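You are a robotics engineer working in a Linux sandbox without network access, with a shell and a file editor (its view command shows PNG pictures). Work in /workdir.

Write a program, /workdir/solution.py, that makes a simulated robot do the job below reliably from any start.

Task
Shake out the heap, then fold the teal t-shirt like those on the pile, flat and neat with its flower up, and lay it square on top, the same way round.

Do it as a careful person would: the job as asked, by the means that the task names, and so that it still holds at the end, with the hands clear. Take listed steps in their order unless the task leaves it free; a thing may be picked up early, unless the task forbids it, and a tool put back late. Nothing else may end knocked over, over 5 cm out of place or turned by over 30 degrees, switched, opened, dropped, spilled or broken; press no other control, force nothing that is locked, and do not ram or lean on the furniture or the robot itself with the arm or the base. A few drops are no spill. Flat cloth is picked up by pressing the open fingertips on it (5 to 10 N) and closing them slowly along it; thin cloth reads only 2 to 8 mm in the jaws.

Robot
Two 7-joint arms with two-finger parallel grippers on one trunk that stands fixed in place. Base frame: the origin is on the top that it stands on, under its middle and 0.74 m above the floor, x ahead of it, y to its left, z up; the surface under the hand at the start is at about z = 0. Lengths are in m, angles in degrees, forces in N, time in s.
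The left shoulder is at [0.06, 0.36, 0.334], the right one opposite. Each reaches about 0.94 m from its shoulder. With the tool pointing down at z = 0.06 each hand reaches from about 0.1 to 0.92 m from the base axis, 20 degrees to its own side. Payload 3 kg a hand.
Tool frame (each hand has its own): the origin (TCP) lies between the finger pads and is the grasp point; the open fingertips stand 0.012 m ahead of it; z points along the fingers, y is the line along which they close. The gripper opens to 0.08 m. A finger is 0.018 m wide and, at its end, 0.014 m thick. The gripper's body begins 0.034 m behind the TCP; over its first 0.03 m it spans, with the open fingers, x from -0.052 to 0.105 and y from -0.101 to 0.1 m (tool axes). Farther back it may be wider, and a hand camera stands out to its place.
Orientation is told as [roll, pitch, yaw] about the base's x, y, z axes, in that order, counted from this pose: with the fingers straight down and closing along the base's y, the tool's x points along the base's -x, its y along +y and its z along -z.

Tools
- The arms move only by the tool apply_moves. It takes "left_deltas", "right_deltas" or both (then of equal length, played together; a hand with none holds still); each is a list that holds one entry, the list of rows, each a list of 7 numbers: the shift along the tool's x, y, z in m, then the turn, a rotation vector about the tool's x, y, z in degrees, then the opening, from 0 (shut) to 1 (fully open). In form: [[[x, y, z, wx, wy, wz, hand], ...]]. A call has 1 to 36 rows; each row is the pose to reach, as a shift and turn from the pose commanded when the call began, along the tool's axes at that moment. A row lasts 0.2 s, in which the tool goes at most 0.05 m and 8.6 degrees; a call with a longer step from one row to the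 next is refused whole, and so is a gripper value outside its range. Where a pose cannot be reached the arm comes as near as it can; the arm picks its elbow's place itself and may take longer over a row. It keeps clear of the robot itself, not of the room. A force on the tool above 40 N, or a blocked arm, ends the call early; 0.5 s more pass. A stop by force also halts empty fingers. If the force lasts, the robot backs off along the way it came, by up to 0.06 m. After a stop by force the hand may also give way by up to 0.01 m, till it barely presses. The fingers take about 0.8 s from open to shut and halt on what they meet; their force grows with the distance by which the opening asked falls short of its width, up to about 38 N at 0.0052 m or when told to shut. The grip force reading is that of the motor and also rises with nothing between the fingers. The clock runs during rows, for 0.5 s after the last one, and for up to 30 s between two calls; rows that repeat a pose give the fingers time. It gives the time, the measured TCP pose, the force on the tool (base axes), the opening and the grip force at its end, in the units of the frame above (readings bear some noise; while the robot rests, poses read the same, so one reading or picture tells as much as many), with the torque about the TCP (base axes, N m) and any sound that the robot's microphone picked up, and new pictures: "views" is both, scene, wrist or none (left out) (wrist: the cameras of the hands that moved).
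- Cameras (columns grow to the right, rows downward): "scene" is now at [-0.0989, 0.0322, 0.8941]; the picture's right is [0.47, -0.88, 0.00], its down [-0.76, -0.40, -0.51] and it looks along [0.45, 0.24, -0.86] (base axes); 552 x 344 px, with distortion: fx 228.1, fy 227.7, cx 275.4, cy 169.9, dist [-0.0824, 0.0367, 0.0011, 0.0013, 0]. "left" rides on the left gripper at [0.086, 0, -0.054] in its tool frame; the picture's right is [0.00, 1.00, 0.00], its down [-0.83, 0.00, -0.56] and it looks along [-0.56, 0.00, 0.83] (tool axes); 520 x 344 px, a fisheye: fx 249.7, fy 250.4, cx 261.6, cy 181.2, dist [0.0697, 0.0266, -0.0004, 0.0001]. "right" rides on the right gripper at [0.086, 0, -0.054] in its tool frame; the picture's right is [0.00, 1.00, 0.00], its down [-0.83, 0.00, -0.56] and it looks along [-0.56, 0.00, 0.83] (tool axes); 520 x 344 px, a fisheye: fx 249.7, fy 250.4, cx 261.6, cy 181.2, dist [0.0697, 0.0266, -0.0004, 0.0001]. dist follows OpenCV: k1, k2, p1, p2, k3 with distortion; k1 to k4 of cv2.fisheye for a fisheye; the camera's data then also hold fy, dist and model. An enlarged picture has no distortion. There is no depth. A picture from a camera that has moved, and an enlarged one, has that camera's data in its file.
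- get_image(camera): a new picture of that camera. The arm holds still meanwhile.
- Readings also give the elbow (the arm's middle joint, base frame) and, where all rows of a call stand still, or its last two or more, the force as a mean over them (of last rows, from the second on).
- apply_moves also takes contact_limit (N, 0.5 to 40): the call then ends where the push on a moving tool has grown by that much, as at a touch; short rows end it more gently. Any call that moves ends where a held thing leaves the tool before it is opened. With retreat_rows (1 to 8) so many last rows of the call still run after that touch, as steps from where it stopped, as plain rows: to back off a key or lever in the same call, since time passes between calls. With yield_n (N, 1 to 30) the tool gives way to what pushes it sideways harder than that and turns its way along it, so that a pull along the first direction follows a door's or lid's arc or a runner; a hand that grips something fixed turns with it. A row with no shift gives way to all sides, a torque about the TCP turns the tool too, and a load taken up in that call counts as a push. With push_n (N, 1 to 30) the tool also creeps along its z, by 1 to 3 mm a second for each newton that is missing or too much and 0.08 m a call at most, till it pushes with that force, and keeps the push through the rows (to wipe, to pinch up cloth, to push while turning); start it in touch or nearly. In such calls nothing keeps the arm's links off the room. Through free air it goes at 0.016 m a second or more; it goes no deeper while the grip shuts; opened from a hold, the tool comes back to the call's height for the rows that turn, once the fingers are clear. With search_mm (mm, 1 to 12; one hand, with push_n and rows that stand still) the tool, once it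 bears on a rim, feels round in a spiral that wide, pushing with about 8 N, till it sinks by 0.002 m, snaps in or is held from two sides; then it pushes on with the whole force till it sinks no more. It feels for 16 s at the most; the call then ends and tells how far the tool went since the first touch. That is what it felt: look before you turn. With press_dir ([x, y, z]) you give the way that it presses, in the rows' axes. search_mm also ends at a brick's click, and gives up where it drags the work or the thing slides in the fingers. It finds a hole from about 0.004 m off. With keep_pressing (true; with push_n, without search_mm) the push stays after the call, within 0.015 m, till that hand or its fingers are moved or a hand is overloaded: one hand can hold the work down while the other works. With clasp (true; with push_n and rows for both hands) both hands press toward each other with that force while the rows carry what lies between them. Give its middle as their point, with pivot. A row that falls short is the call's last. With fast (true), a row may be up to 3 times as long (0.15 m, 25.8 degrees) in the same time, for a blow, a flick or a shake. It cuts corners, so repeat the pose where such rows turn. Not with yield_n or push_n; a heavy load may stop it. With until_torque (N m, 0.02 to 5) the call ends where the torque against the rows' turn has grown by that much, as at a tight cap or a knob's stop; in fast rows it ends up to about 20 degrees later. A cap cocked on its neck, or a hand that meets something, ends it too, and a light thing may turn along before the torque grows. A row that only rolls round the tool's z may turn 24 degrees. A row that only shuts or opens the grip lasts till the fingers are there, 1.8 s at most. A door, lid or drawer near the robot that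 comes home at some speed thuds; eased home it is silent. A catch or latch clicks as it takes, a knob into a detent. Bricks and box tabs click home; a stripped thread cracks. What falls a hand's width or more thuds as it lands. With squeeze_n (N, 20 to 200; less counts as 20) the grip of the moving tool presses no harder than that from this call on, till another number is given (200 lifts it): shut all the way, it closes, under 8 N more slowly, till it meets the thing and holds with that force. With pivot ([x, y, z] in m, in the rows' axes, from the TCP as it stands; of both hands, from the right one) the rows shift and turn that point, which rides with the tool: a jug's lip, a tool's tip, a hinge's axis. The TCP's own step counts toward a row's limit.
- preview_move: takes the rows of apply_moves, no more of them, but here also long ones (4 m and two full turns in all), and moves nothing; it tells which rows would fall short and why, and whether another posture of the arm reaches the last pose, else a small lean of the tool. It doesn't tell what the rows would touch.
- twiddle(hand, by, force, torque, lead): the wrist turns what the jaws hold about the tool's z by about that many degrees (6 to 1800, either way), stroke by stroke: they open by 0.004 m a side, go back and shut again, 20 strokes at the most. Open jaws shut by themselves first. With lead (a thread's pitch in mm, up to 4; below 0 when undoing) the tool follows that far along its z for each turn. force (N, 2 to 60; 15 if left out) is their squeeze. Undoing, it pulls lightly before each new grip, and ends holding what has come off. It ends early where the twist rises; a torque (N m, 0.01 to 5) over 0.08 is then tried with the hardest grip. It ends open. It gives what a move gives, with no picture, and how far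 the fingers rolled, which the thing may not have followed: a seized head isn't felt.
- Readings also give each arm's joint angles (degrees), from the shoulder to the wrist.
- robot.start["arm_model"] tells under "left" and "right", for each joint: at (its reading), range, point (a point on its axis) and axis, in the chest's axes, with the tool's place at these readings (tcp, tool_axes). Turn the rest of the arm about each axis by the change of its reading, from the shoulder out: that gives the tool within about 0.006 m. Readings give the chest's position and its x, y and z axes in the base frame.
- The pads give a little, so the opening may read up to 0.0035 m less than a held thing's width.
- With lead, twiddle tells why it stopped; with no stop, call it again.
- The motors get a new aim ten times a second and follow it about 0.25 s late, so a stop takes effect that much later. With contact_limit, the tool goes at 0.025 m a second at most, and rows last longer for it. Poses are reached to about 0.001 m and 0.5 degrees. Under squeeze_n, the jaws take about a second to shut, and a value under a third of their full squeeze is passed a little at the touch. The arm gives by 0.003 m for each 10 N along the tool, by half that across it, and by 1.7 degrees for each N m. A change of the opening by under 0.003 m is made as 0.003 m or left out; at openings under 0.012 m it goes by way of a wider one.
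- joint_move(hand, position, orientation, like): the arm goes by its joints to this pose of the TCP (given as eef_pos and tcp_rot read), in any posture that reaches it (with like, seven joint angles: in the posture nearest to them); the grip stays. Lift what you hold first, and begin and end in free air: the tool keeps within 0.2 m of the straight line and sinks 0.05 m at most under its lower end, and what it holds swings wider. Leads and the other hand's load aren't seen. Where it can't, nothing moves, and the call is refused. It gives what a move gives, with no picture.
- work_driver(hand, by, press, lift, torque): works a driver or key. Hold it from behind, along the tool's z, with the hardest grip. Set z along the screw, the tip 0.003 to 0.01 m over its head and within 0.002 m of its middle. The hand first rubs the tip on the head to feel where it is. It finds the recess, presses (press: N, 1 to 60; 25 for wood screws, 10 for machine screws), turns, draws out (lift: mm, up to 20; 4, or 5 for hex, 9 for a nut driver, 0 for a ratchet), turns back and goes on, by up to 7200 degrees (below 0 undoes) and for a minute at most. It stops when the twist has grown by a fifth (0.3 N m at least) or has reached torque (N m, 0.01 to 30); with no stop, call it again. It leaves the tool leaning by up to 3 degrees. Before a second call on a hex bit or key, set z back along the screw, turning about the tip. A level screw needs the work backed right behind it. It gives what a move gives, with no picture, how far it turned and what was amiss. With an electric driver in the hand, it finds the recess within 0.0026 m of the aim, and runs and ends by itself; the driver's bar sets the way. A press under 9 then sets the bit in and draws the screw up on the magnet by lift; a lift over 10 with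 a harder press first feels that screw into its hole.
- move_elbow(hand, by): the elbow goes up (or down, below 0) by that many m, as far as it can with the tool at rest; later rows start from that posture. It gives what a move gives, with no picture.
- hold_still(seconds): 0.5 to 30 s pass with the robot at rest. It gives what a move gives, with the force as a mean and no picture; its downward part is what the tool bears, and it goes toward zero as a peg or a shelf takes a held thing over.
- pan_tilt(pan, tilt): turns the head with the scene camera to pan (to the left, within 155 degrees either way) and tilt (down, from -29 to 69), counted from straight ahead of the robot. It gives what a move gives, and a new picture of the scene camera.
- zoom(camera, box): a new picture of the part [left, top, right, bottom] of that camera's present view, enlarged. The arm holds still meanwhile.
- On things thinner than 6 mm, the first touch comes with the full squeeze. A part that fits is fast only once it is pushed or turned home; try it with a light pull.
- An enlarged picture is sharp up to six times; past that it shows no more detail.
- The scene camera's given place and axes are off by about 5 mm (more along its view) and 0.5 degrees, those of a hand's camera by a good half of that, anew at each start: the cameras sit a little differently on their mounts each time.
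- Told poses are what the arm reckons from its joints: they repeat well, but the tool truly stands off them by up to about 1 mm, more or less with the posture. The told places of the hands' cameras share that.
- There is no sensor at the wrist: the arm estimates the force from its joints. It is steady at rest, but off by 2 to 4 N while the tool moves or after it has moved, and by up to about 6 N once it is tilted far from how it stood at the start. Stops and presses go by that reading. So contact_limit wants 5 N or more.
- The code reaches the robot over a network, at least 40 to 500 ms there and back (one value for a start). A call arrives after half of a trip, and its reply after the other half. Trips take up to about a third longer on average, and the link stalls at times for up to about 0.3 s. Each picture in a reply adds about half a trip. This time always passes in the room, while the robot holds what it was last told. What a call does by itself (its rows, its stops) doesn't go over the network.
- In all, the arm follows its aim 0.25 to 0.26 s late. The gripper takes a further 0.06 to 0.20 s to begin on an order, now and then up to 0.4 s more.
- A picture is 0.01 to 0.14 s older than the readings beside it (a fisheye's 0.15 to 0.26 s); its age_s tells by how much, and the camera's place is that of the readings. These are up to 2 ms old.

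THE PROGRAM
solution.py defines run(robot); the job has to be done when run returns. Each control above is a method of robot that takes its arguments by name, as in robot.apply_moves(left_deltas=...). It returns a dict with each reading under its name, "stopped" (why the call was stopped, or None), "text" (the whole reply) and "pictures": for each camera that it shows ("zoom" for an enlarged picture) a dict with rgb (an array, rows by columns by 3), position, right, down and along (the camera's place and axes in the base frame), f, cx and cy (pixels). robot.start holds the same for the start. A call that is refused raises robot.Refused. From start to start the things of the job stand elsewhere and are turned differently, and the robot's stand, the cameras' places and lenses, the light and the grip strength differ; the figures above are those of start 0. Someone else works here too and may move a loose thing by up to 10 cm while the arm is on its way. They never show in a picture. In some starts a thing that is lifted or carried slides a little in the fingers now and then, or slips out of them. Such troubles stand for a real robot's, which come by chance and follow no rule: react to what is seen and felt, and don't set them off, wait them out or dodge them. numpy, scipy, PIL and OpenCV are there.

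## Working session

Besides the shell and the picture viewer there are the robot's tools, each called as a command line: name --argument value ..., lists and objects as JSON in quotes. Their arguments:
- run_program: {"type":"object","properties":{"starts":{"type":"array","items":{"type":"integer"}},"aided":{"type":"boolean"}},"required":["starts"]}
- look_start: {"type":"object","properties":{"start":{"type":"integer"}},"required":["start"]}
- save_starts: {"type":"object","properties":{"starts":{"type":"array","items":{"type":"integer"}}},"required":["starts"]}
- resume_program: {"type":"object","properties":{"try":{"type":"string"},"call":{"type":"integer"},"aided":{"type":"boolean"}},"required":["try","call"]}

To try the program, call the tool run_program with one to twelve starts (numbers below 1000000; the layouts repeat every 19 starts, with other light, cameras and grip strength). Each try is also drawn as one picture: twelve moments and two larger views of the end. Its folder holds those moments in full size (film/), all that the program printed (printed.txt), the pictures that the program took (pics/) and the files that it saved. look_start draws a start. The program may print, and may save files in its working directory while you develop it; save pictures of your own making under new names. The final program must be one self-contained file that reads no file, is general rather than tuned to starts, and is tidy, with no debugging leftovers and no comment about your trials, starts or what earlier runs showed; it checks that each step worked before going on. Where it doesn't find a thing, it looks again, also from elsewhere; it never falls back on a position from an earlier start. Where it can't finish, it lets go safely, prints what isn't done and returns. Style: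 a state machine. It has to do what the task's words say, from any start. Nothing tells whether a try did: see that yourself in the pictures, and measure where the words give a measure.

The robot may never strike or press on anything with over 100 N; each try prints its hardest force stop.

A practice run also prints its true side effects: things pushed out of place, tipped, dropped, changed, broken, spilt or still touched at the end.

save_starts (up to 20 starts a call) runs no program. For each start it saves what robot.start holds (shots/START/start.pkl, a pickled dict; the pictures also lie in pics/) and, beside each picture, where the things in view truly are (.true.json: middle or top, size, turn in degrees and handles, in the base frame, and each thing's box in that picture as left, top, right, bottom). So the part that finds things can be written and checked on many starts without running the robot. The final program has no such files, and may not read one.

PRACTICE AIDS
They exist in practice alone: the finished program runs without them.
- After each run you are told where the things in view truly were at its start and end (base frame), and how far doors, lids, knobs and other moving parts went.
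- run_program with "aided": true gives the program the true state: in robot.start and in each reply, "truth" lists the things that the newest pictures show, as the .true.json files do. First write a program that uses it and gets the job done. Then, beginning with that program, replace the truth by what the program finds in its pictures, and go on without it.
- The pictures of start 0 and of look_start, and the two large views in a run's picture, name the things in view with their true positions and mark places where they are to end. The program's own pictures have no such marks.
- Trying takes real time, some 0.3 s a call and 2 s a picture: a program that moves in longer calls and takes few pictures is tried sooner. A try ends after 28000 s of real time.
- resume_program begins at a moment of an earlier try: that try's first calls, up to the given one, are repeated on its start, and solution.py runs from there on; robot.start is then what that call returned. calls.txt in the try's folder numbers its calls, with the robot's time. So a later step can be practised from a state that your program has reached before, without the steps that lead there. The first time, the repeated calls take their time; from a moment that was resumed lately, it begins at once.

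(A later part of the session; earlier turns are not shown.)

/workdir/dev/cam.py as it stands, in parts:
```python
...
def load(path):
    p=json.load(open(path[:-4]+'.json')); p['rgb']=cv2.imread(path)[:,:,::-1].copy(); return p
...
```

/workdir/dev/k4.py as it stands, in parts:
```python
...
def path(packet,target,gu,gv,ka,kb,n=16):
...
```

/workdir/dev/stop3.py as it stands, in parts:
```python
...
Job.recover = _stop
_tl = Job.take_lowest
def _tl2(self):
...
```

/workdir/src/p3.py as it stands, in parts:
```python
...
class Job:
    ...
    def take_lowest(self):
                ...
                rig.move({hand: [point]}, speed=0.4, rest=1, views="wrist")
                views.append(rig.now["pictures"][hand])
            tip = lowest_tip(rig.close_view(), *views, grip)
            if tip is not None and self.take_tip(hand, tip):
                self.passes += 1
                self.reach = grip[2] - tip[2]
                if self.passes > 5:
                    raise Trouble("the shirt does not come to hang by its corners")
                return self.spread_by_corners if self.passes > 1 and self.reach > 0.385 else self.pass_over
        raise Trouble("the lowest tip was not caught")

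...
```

View /workdir/pics/m1.png

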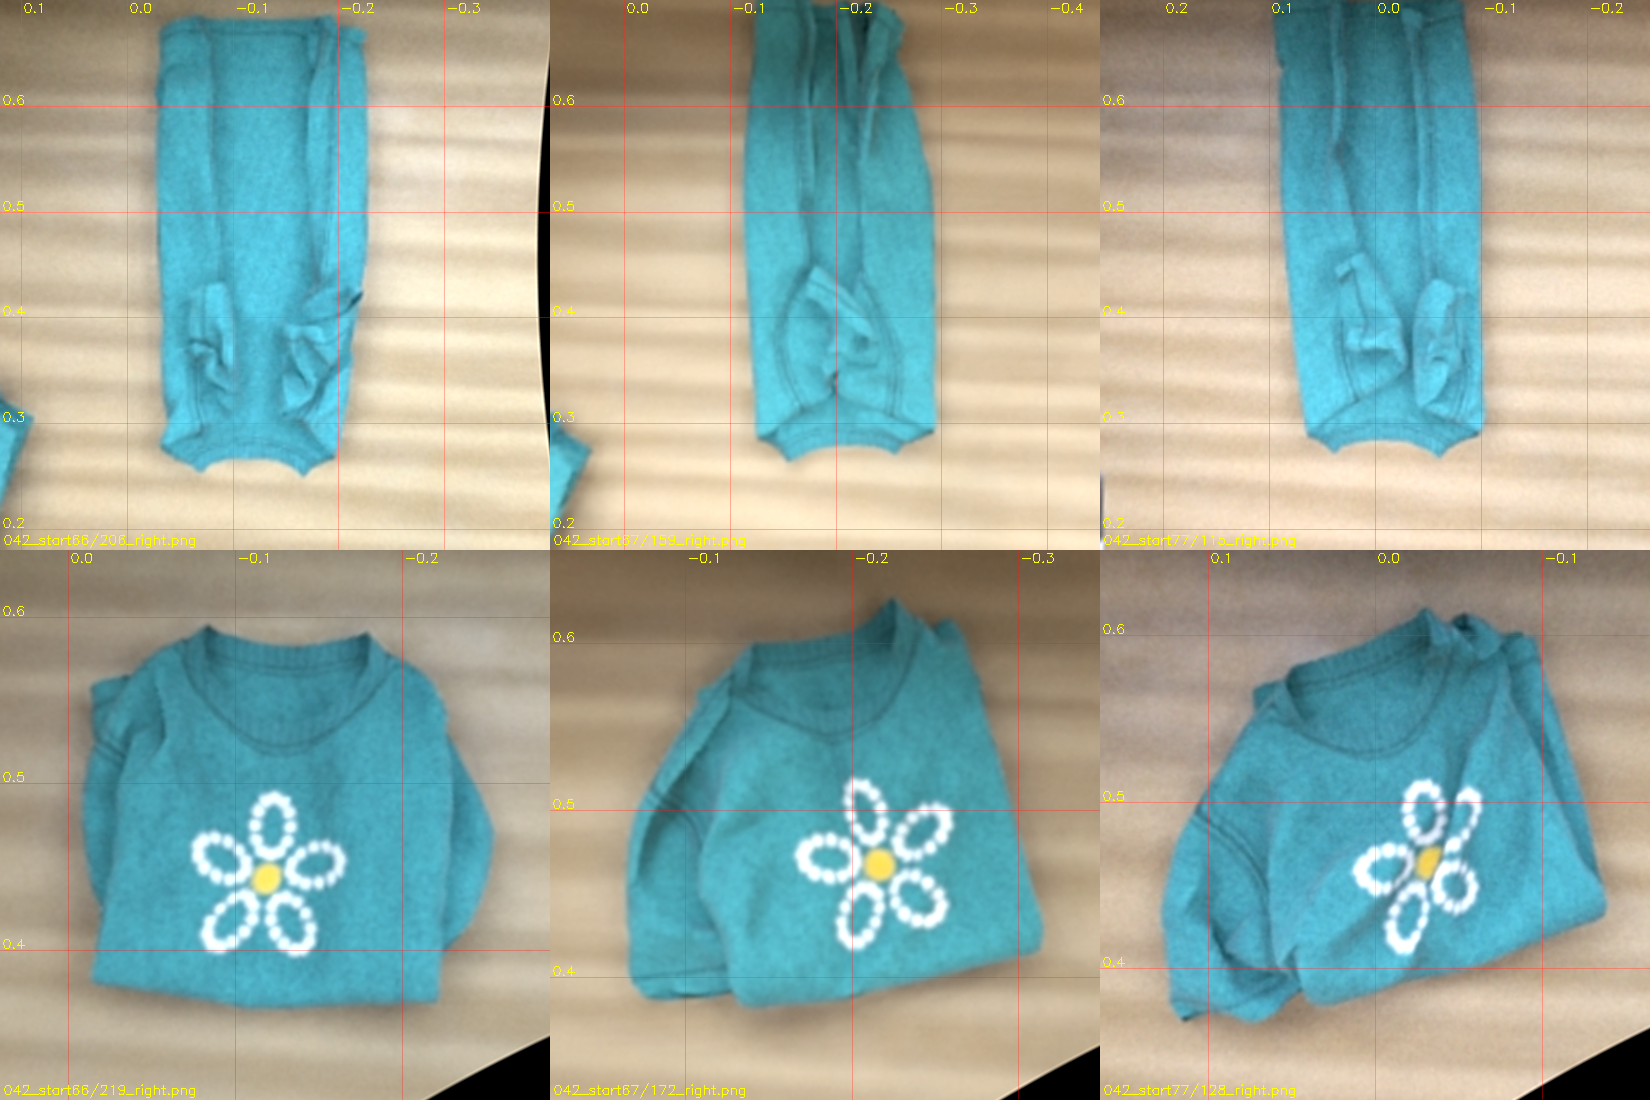

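View /workdir/pics/m.png

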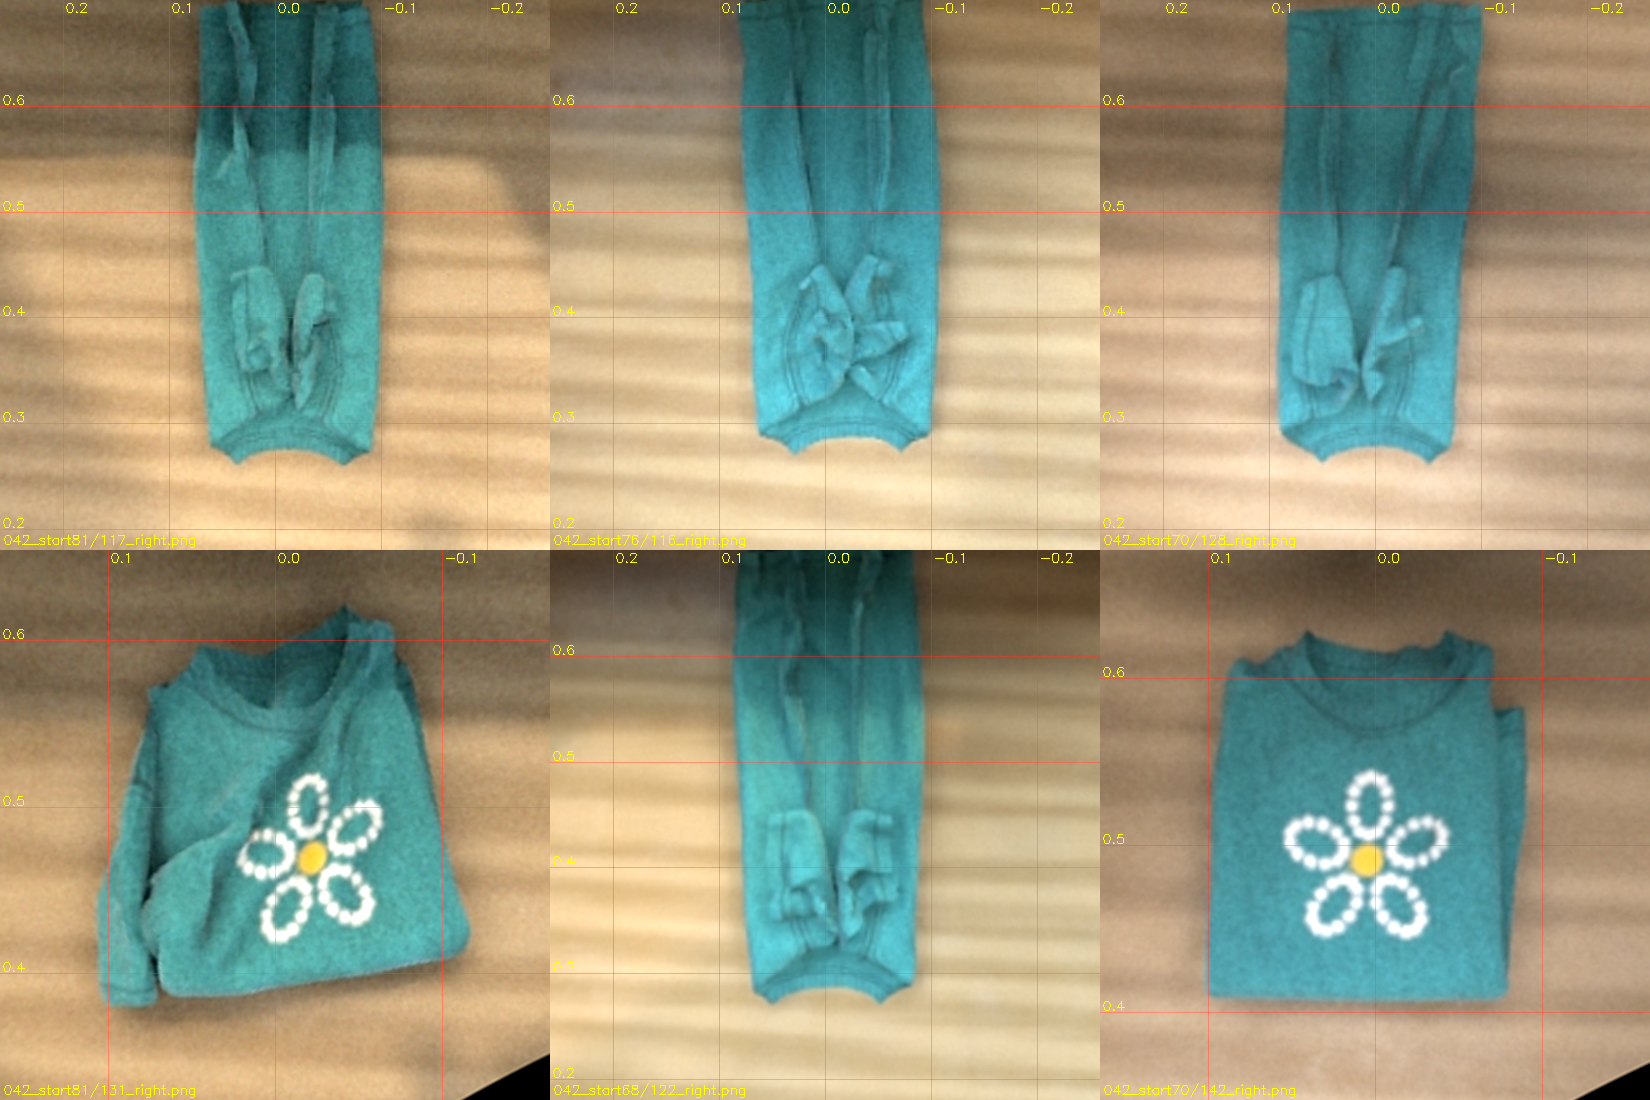

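```bash
cd /workdir; cat > dev/wm.py <<'EOF'
import sys,glob,cv2,numpy as np,os
rows=[]
for run in sys.argv[1:]:
    fs=sorted(glob.glob('runs/'+run+'/pics/*_left.png')); fs=[f for f in fs if os.path.exists(f.replace('_left','_right'))]
    import json
    fs=[f for f in fs if 0.22<json.load(open(f[:-4]+'.json'))['position'][2]<0.42 and not f.endswith('000_left.png')]
    f=fs[-1]; ims=[cv2.imread(g) for g in (f,f.replace('_left','_right'))]
    im=np.hstack(ims); cv2.putText(im,f[5:],(3,15),0,.5,(0,255,255),1); rows.append(im)
if len(rows)%2: rows.append(rows[0]*0)
cv2.imwrite('pics/m.png',np.vstack([np.hstack(rows[i:i+2]) for i in range(0,len(rows),2)]))
EOF
python3 dev/wm.py 042_start66 042_start67 042_start77 042_start81 042_start70 042_start72 042_start74 033_start50; for s in 66 67 77 81 70 72 74 76; do echo == $s; sed -n '/STATE fold_half/,/STATE check_packet/p' runs/042_start$s/log.txt | grep -E "pinch|let_go| n=1[0-9] " | cut -c1-260 | head -5; done
```

```text
== 66
   pinch {'left': [[0.275, -0.05, 0.016], -92.674, [0.087, -0.004, -0.996]], 'right': [[0.274, -0.184, 0.019], -47.674, [-0.431, 0.564, -0.704]]}
#176 apply n=14 t=397.2 w=2317 | l 0.285 -0.052 0.017 F -2.3 0.9 9.8 w 0.0035 q 57 27 2 141 -27 11 -8 | r 0.279 -0.172 0.017 F 1.3 -4.2 15.5 w 0.0022 q -1 21 22 158 67 39 0
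#177 apply n=12 t=400.2 w=2333 | l 0.310 -0.052 0.251 F -1.1 0.7 0.6 w 0.0026 q 46 -6 14 139 -4 44 -30 | r 0.308 -0.184 0.252 F 2.6 0.7 -2.4 w 0.0020 q -4 -27 16 160 47 78 31
#178 apply n=13 t=404.3 w=2359 | l 0.561 -0.060 0.032 F -1.8 -0.2 1.0 w 0.0031 q 46 42 -6 110 -33 16 -20 | r 0.554 -0.196 0.034 F 1.5 1.1 2.3 w 0.0020 q -5 31 18 129 59 29 -8
   let_go {'left': [[0.561, -0.062, 0.036], -92.834, [0.342, -0.004, -0.94]], 'right': [[0.555, -0.195, 0.036], -41.538, [-0.021, 0.564, -0.825]]}
== 67
   pinch {'left': [[0.285, -0.141, 0.016], -100.859, [0.086, -0.016, -0.996]], 'right': [[0.295, -0.275, 0.019], -55.859, [-0.218, 0.456, -0.863]]}
#131 apply n=14 t=336.1 w=1979 | l 0.296 -0.145 0.015 F -5.6 1.8 10.3 w 0.0024 q 48 36 14 123 -34 22 -9 | r 0.304 -0.264 0.018 F -0.4 -0.1 6.7 w 0.0035 q -7 15 20 164 71 26 -3
#132 apply n=12 t=339.3 w=2001 | l 0.321 -0.137 0.252 F -1.8 -2.0 -1.1 w 0.0024 q 35 7 29 124 -10 48 -31 | r 0.330 -0.273 0.253 F 0.7 1.4 0.0 w 0.0035 q -11 -36 13 164 36 71 34
#133 apply n=13 t=342.9 w=2025 | l 0.569 -0.127 0.032 F -2.9 -0.5 2.3 w 0.0024 q 38 48 6 96 -42 26 -23 | r 0.577 -0.261 0.033 F -0.2 -0.3 2.3 w 0.0035 q -12 32 24 130 78 14 -23
   let_go {'left': [[0.569, -0.129, 0.036], -101.5, [0.341, -0.016, -0.94]], 'right': [[0.578, -0.262, 0.036], -50.176, [0.242, 0.456, -0.856]]}
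== 77
   pinch {'left': [[0.29, 0.051, 0.018], -100.135, [0.128, 0.24, -0.962]], 'right': [[0.297, -0.084, 0.019], -55.135, [-0.354, 0.615, -0.704]]}
#95 apply n=14 t=210.4 w=1352 | l 0.302 0.049 0.016 F -0.1 0.0 7.9 w 0.0018 q 33 23 17 146 -51 27 -1 | r 0.307 -0.078 0.018 F -1.9 -2.4 11.1 w 0.0032 q 20 24 16 149 84 39 5
#96 apply n=12 t=213.5 w=1388 | l 0.324 0.054 0.253 F 1.9 -1.7 -1.7 w 0.0018 q 30 -16 25 147 -10 55 -40 | r 0.332 -0.081 0.252 F -1.0 -0.2 0.7 w 0.0032 q 16 -18 13 154 58 63 44
#97 apply n=12 t=216.6 w=1421 | l 0.561 0.068 0.034 F 0.3 -0.3 0.0 w 0.0018 q 25 35 7 119 -66 30 -8 | r 0.571 -0.066 0.033 F -1.2 -0.1 2.5 w 0.0030 q 13 37 14 119 76 26 -4
   let_go {'left': [[0.56, 0.068, 0.036], -100.734, [0.373, 0.24, -0.896]], 'right': [[0.572, -0.067, 0.036], -49.394, [0.046, 0.615, -0.787]]}
== 81
   pinch {'left': [[0.278, 0.048, 0.016], -88.47, [0.087, 0.002, -0.996]], 'right': [[0.281, -0.077, 0.019], -58.47, [-0.317, 0.635, -0.704]]}
#97 apply n=14 t=210.8 w=1313 | l 0.289 0.048 0.016 F -1.4 -3.1 8.0 w 0.0035 q 40 22 5 151 -58 6 14 | r 0.290 -0.068 0.018 F -1.9 -4.0 8.4 w 0.0029 q 23 23 16 150 93 38 3
#98 apply n=12 t=213.9 w=1341 | l 0.315 0.049 0.252 F -1.0 -2.1 -1.1 w 0.0029 q 26 -22 26 154 8 44 -43 | r 0.315 -0.076 0.252 F 0.2 -1.4 -0.9 w 0.0029 q 19 -22 13 158 62 60 46
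#99 apply n=12 t=217.3 w=1377 | l 0.552 0.054 0.031 F 1.2 -0.5 1.4 w 0.0029 q 26 35 2 122 -62 11 -1 | r 0.554 -0.072 0.033 F -0.1 -0.4 0.7 w 0.0029 q 15 35 13 122 86 26 -11
   let_go {'left': [[0.551, 0.053, 0.036], -88.378, [0.342, 0.002, -0.94]], 'right': [[0.555, -0.072, 0.036], -53.018, [0.077, 0.635, -0.769]]}
== 70
   pinch {'left': [[0.29, 0.076, 0.018], -105.826, [0.152, 0.226, -0.962]], 'right': [[0.277, -0.054, 0.019], -60.826, [-0.291, 0.647, -0.704]]}
#106 apply n=14 t=224.9 w=1450 | l 0.302 0.072 0.017 F -4.7 -0.5 6.0 w 0.0039 q 36 21 12 149 -55 24 -5 | r 0.286 -0.048 0.018 F -3.9 -2.9 9.0 w 0.0036 q 25 24 17 149 98 37 3
#107 apply n=11 t=227.7 w=1475 | l 0.325 0.076 0.252 F -2.1 -0.9 -0.1 w 0.0030 q 34 -20 19 151 -11 53 -47 | r 0.313 -0.052 0.252 F 1.0 1.1 -3.2 w 0.0032 q 21 -21 15 157 66 56 49
#108 apply n=13 t=232.1 w=1521 | l 0.575 0.066 0.033 F -2.6 -1.2 0.6 w 0.0030 q 28 36 3 117 -64 28 -15 | r 0.575 -0.064 0.032 F -1.3 0.4 -0.1 w 0.0032 q 15 37 13 118 86 25 -9
   let_go {'left': [[0.576, 0.066, 0.036], -106.741, [0.395, 0.226, -0.89]], 'right': [[0.574, -0.064, 0.036], -55.619, [0.1, 0.647, -0.755]]}
== 72
   pinch {'left': [[0.196, 0.082, 0.018], -93.717, [0.101, 0.253, -0.962]], 'right': [[0.191, -0.052, 0.019], -48.717, [-0.42, 0.572, -0.704]]}
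#95 apply n=14 t=192.3 w=1354 | l 0.209 0.081 0.017 F -1.3 -1.2 9.0 w 0.0061 q 36 18 22 157 -52 25 15 | r 0.196 -0.039 0.017 F -2.1 -3.7 11.2 w 0.0027 q 34 22 19 154 101 37 -2
#96 apply n=12 t=195.3 w=1391 | l 0.231 0.079 0.254 F 1.1 -1.3 0.8 w 0.0044 q 39 -29 26 157 -0 60 -32 | r 0.226 -0.054 0.252 F -1.9 0.4 -3.1 w 0.0024 q 28 -30 16 164 65 62 47
#97 apply n=13 t=198.7 w=1437 | l 0.482 0.059 0.035 F -1.2 -1.4 7.1 w 0.0044 q 23 30 18 130 -91 41 31 | r 0.473 -0.073 0.032 F -3.6 0.4 0.9 w 0.0024 q 20 28 12 133 86 25 -15
   let_go {'left': [[0.482, 0.059, 0.036], -94.518, [0.568, 0.253, -0.783]], 'right': [[0.473, -0.074, 0.036], -42.616, [-0.012, 0.572, -0.82]]}
== 74
   pinch {'left': [[0.196, 0.087, 0.019], 44.792, [-0.302, -0.406, -0.863]], 'right': [[0.196, -0.051, 0.016], 89.792, [0.087, -0.0, -0.996]]}
#101 apply n=14 t=216.7 w=1462 | l 0.204 0.079 0.018 F -1.9 5.1 12.6 w 0.0041 q 28 19 29 157 101 20 -1 | r 0.208 -0.050 0.016 F -0.7 -1.6 8.5 w 0.0046 q -80 -23 163 156 70 2 -76
#102 apply n=12 t=220.0 w=1495 | l 0.230 0.086 0.253 F -1.3 1.7 0.6 w 0.0041 q 23 -39 23 167 53 61 54 | r 0.233 -0.051 0.252 F -2.0 -0.7 -0.3 w 0.0041 q 13 -44 52 159 36 55 -55
#103 apply n=12 t=223.2 w=1529 | l 0.467 0.086 0.035 F 0.5 -0.1 2.1 w 0.0041 q 15 30 24 131 107 2 -35 | r 0.468 -0.052 0.032 F -1.2 -1.0 2.3 w 0.0041 q -107 -34 154 139 31 -3 -68
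   let_go {'left': [[0.468, 0.086, 0.036], 38.594, [0.17, -0.406, -0.898]], 'right': [[0.468, -0.052, 0.036], 89.779, [0.342, -0.0, -0.94]]}
== 76
   pinch {'left': [[0.296, 0.052, 0.018], -107.852, [0.159, 0.221, -0.962]], 'right': [[0.292, -0.08, 0.019], -62.852, [-0.268, 0.657, -0.704]]}
#94 apply n=10 t=219.8 w=1458 | l 0.285 0.037 0.083 F -0.4 0.1 1.6 w 0.0376 q 38 10 19 150 -36 32 -18 | r 0.310 -0.126 0.069 F 1.1 -0.3 2.4 w 0.0384 q 18 10 10 158 84 43 10
#96 apply n=14 t=224.6 w=1490 | l 0.308 0.048 0.017 F -1.7 0.6 9.8 w 0.0000 q 39 22 11 146 -52 25 -8 | r 0.302 -0.072 0.018 F 1.2 -1.3 5.2 w 0.0020 q 23 23 14 150 96 38 2
   let_go {'left': [[0.308, 0.048, 0.017], -108.163, [0.156, 0.22, -0.963]], 'right': [[0.302, -0.072, 0.018], -62.838, [-0.266, 0.66, -0.702]]}
#99 apply n=10 t=231.4 w=1521 | l 0.419 0.339 0.359 F -0.5 -0.4 0.7 w 0.0800 q -2 -35 5 148 3 67 1 | r 0.419 -0.359 0.360 F -0.2 1.1 0.9 w 0.0796 q 1 -35 -1 148 -0 67 0
```

View /workdir/pics/m.png

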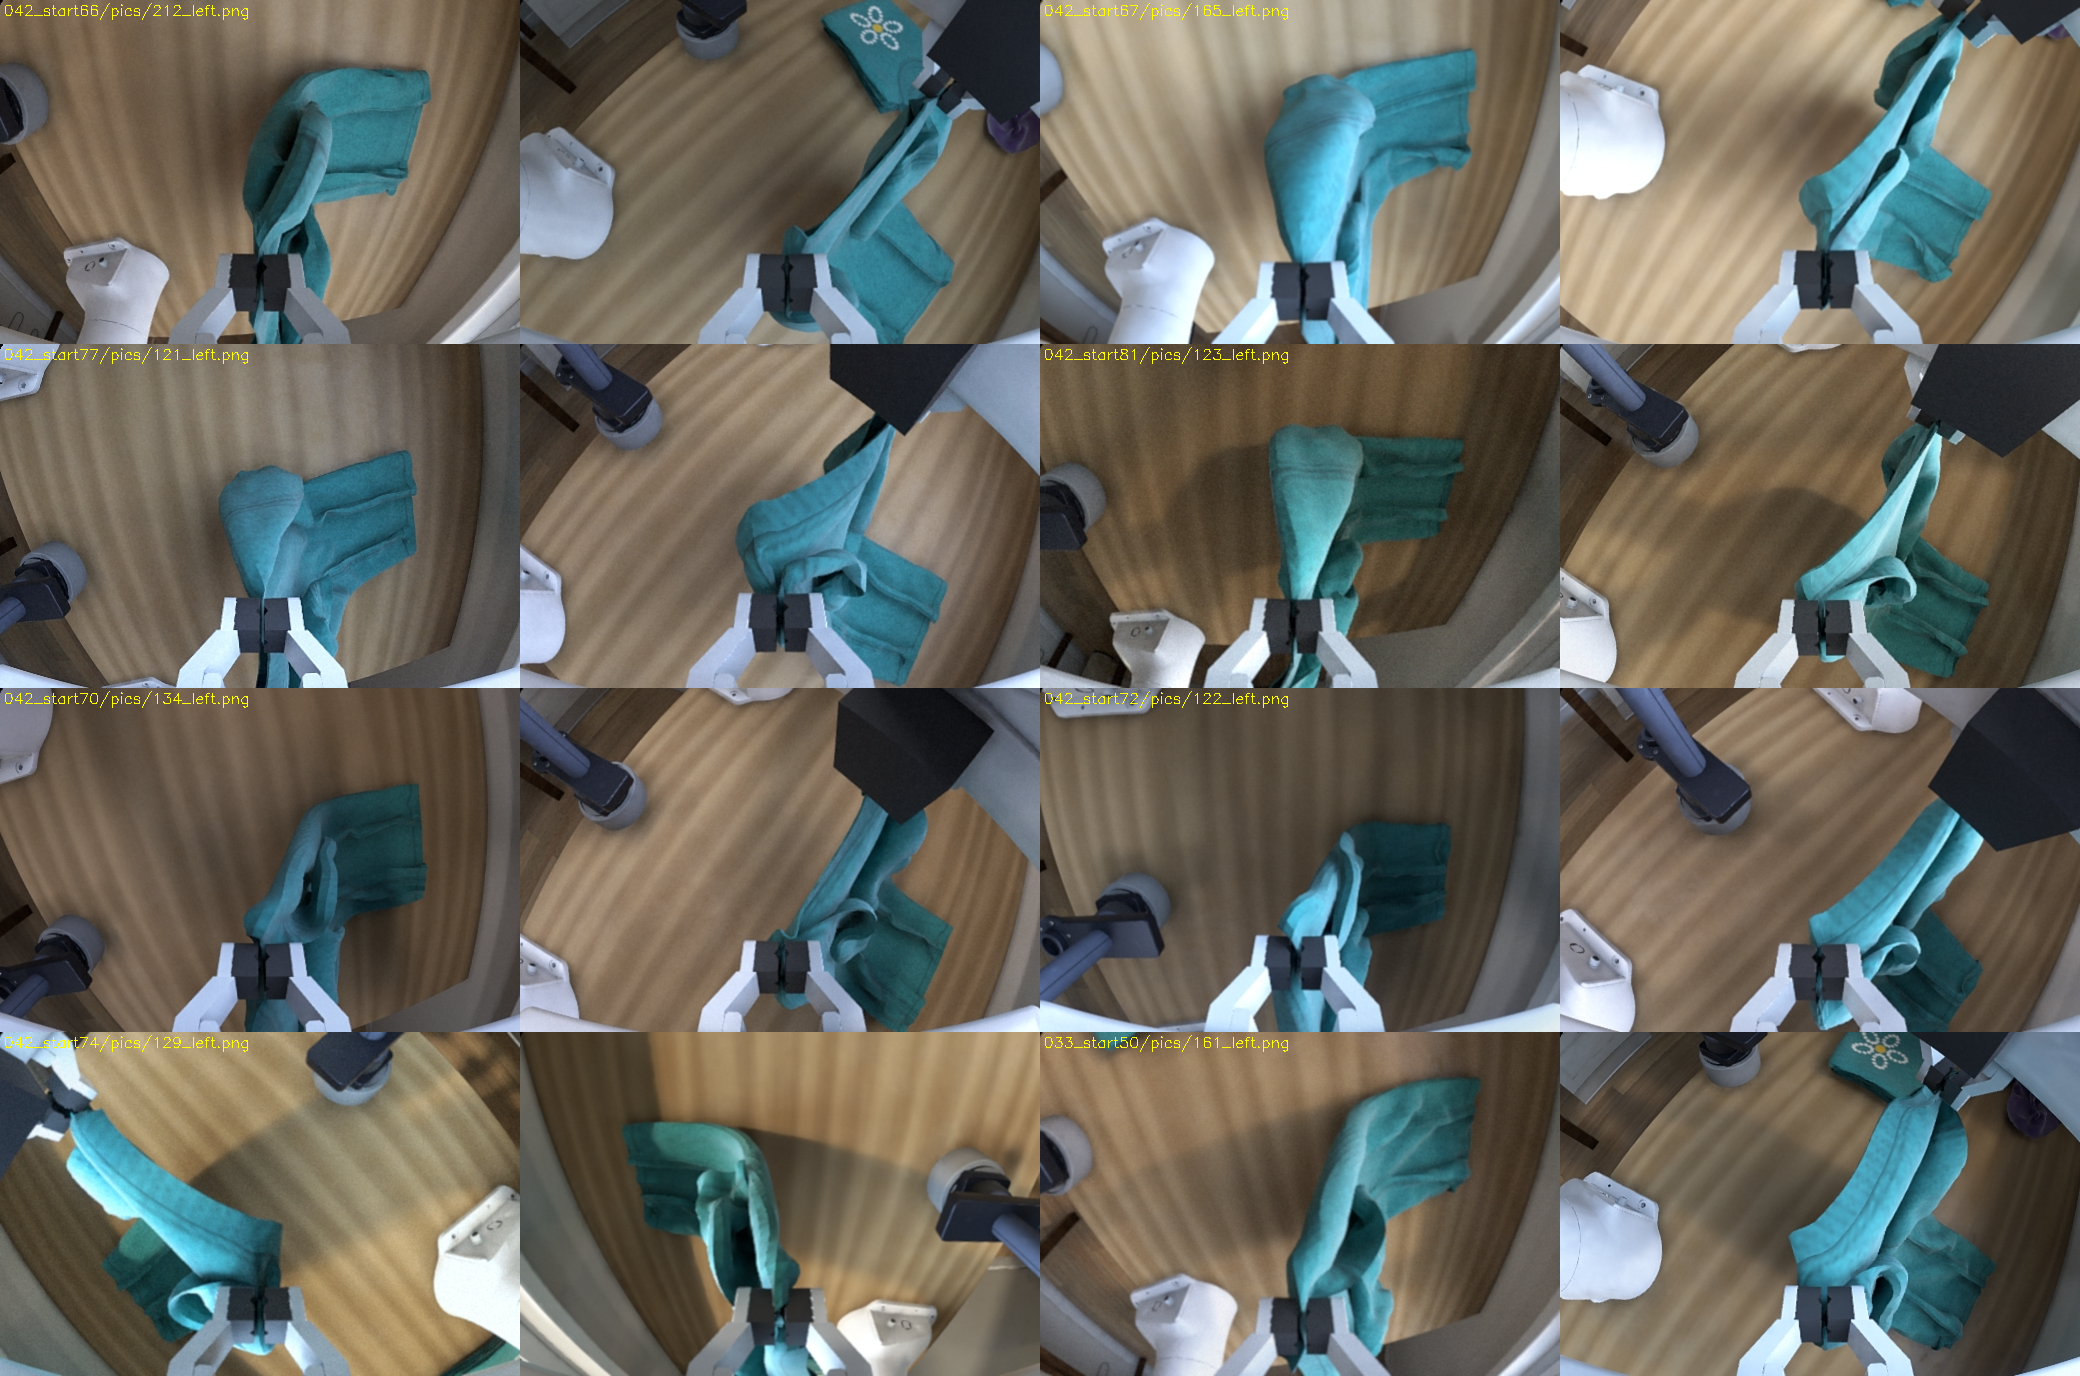

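```bash
cd /workdir; for s in 69 78 66 83; do echo == $s; grep -E "STATE|open_hem|as_body|PRINT|lowest_tip|!!" runs/042_start$s/log.txt | cut -c1-200 | head -48; done; for r in runs/042_* runs/041_*; do echo $r $(grep STATE $r/log.txt | awk '{print $2}' | sed 's/spread_by_//; s/take_lowest/T/; s/pass_over/p/; s/examine/?/' | tr '\n' ' '); done
```

```text
== 69
STATE survey after call 0 wall 0
STATE grab after call 9 wall 25
STATE hang after call 18 wall 126
STATE take_lowest after call 21 wall 272
   lowest_tip [0.468, -0.12, 0.442]
STATE pass_over after call 27 wall 399
STATE take_lowest after call 30 wall 523
   lowest_tip [0.444, -0.145, 0.359]
STATE spread_by_corners after call 36 wall 579
STATE examine after call 42 wall 685
   open_hem [None, None]
STATE spread_by_sleeves after call 48 wall 700
STATE examine after call 56 wall 917
   open_hem ['Frame([0.343, -0.368] 77deg 0.404x0.292)', 0.07500000298023224]
STATE spread_by_hem after call 59 wall 925
STATE spread_by_sleeves after call 59 wall 925
STATE examine after call 67 wall 1108
   open_hem [None, None]
STATE spread_by_sleeves after call 70 wall 1116
STATE examine after call 78 wall 1263
   open_hem [None, None]
PRINT examine: the hem does not come to lie open
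STATE recover after call 81 wall 1271
STATE grab after call 85 wall 1281
STATE hang after call 94 wall 1338
PRINT The shirt lies folded on the pile.
== 78
STATE survey after call 0 wall 0
STATE grab after call 8 wall 21
STATE hang after call 16 wall 161
STATE take_lowest after call 19 wall 314
   lowest_tip [0.469, 0.048, 0.453]
STATE pass_over after call 25 wall 441
STATE take_lowest after call 28 wall 554
   lowest_tip [0.433, -0.019, 0.359]
STATE spread_by_corners after call 34 wall 653
STATE examine after call 40 wall 805
   open_hem [None, None]
STATE spread_by_sleeves after call 46 wall 824
STATE examine after call 54 wall 1162
   open_hem [None, None]
STATE spread_by_sleeves after call 57 wall 1171
STATE examine after call 65 wall 1478
   open_hem [None, None]
STATE spread_by_sleeves after call 68 wall 1486
STATE examine after call 76 wall 1772
   open_hem [None, None]
STATE spread_by_sleeves after call 79 wall 1782
STATE examine after call 88 wall 2000
   open_hem [None, None]
PRINT examine: the hem does not come to lie open
STATE recover after call 91 wall 2007
STATE grab after call 95 wall 2015
STATE hang after call 104 wall 2119
PRINT The shirt lies folded on the pile.
== 66
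STATE survey after call 0 wall 0
STATE grab after call 9 wall 21
STATE hang after call 18 wall 100
STATE take_lowest after call 21 wall 256
   lowest_tip [0.434, -0.203, 0.43]
STATE pass_over after call 27 wall 366
STATE take_lowest after call 30 wall 482
   lowest_tip [0.465, -0.101, 0.337]
STATE spread_by_corners after call 36 wall 550
STATE examine after call 44 wall 674
PRINT examine: the shirt is not to be seen
STATE recover after call 50 wall 689
STATE grab after call 54 wall 699
STATE hang after call 63 wall 841
STATE take_lowest after call 66 wall 928
   lowest_tip [0.399, -0.176, 0.397]
STATE pass_over after call 72 wall 1013
STATE take_lowest after call 75 wall 1103
   lowest_tip [0.383, -0.136, 0.341]
STATE spread_by_corners after call 81 wall 1153
STATE examine after call 87 wall 1255
   open_hem [None, None]
STATE spread_by_sleeves after call 93 wall 1272
STATE examine after call 101 wall 1469
   open_hem ['Frame([0.538, -0.14] -175deg 0.348x0.319)', 0.07999999821186066]
STATE spread_by_hem after call 104 wall 1478
STATE check_flat after call 114 wall 1712
   as_body Frame([0.687, -0.113] -178deg 0.432x0.314) flower 37.76 area 0.134
STATE turn_over after call 117 wall 1720
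#121 move_ n=0 t=260.9 w=1818 | r 0.332 -0.274 0.018 F 2.5 1.4 8.7 w 0.0040 q -6 16 20 160 -25 27 8 !! right hand out of reach, approached as far as the arm can: row 1
STATE spread_by_hem after call 130 wall 1914
STATE check_flat after call 140 wall 2088
   as_body Frame([0.668, -0.129] 179deg 0.421x0.299) flower 0.0 area 0.125
STATE fold_side after call 143 wall 2094
PRINT fold_side: a pinch came up empty
STATE fold_side after call 149 wall 2139
STATE fold_side after call 162 wall 2214
STATE fold_half after call 173 wall 2293
STATE check_packet after call 181 wall 2382
PRINT check_packet: the packet is not square
STATE recover after call 184 wall 2389
STATE grab after call 188 wall 2398
STATE hang after call 197 wall 2460
PRINT The shirt lies folded on the pile.
== 83
STATE survey after call 0 wall 0
#1 apply n=8 t=2.5 w=3 | l 0.420 0.340 0.360 F -1.0 -1.3 0.1 w 0.0800 q 22 -36 -17 148 -11 68 13 | r 0.420 -0.360 0.359 F -0.2 -1.6 -0.3 w 0.0800 q -17 -36 14 148 9 68 -8 !! the left forearm leant on 
STATE grab after call 10 wall 25
STATE hang after call 20 wall 117
STATE take_lowest after call 23 wall 283
   lowest_tip [0.399, -0.148, 0.435]
STATE pass_over after call 29 wall 422
STATE take_lowest after call 32 wall 542
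   lowest_tip [0.446, -0.124, 0.357]
STATE spread_by_corners after call 38 wall 608
#40 move_ n=0 t=72.6 w=642 | l 0.500 -0.063 0.450 F -0.7 -1.1 -1.1 w 0.0025 q 8 -2 28 111 44 59 96 !! left hand out of reach, approached as far as the arm can: row 1
STATE examine after call 45 wall 719
   open_hem [None, None]
STATE spread_by_sleeves after call 51 wall 735
STATE examine after call 59 wall 992
   open_hem ['Frame([0.541, -0.202] -176deg 0.339x0.319)', 0.05400000140070915]
STATE spread_by_hem after call 62 wall 1000
STATE check_flat after call 72 wall 1214
   as_body Frame([0.687, -0.186] 179deg 0.435x0.316) flower 43.166 area 0.137
STATE turn_over after call 75 wall 1221
STATE spread_by_hem after call 87 wall 1451
#90 apply n=14 t=218.2 w=1526 | l 0.272 -0.088 0.018 F 0.5 0.6 2.6 w 0.0060 q 34 33 28 131 118 17 14 | r 0.530 -0.092 0.018 F -1.5 -3.0 1.8 w 0.0093 q 10 34 19 129 37 13 -101 !! stopped in row 11 (rig
PRINT spread_by_hem: a move was stopped (stopped in row 11 (right hand): the held thing left the tool; the commanded pose is now the measured one)
STATE recover after call 90 wall 1526
STATE hang after call 92 wall 1559
PRINT The shirt lies folded on the pile.
runs/042_start66 survey grab hang T p T corners ? recover grab hang T p T corners ? sleeves ? hem check_flat turn_over hem check_flat fold_side fold_side fold_side fold_half check_packet recover grab hang
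runs/042_start67 survey grab hang T p T corners ? sleeves ? hem check_flat turn_over hem check_flat fold_side fold_side fold_half check_packet recover grab hang
runs/042_start68 survey grab hang T p T corners ? sleeves ? hem check_flat fold_side fold_side recover grab hang
runs/042_start69 survey grab hang T p T corners ? sleeves ? hem sleeves ? sleeves ? recover grab hang
runs/042_start70 survey grab hang T p T corners ? sleeves ? hem check_flat fold_side fold_side fold_half check_packet tow check_stack
runs/042_start72 survey grab hang T p T corners ? hem check_flat fold_side fold_side fold_half check_packet tow check_stack nudge check_stack
runs/042_start74 survey grab hang T p T corners ? sleeves ? hem check_flat fold_side fold_side fold_half check_packet tow check_stack nudge check_stack
runs/042_start76 survey grab hang T p T corners ? sleeves ? hem check_flat fold_side fold_side fold_half fold_half fold_half recover grab hang
runs/042_start77 survey grab hang T p T corners ? sleeves ? hem check_flat fold_side fold_side fold_half check_packet recover grab hang
runs/042_start78 survey grab hang T p T corners ? sleeves ? sleeves ? sleeves ? sleeves ? recover grab hang
runs/042_start81 survey grab hang T p T corners ? sleeves ? hem check_flat fold_side fold_side fold_half check_packet recover grab hang
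runs/042_start83 survey grab hang T p T corners ? sleeves ? hem check_flat turn_over hem recover hang
runs/041_start57 survey grab hang T p T corners ? sleeves ? hem check_flat fold_side fold_side
runs/041_start59 survey grab hang T p T corners ? sleeves ? hem check_flat fold_side fold_side fold_half check_packet tow check_stack
runs/041_start62 survey grab hang T p T p T corners ? sleeves ? hem check_flat fold_side fold_side fold_half check_packet tow check_stack
runs/041_start63 survey grab hang T p T corners ? sleeves ? hem check_flat turn_over hem check_flat fold_side fold_side fold_half check_packet
runs/041_start64 survey grab hang T p T corners ? sleeves ? sleeves ? sleeves ? hem check_flat fold_side
runs/041_start65 survey grab hang T p T corners recover hang T p T corners ? sleeves ? hem check_flat fold_side fold_side fold_half fold_half fold_half
```

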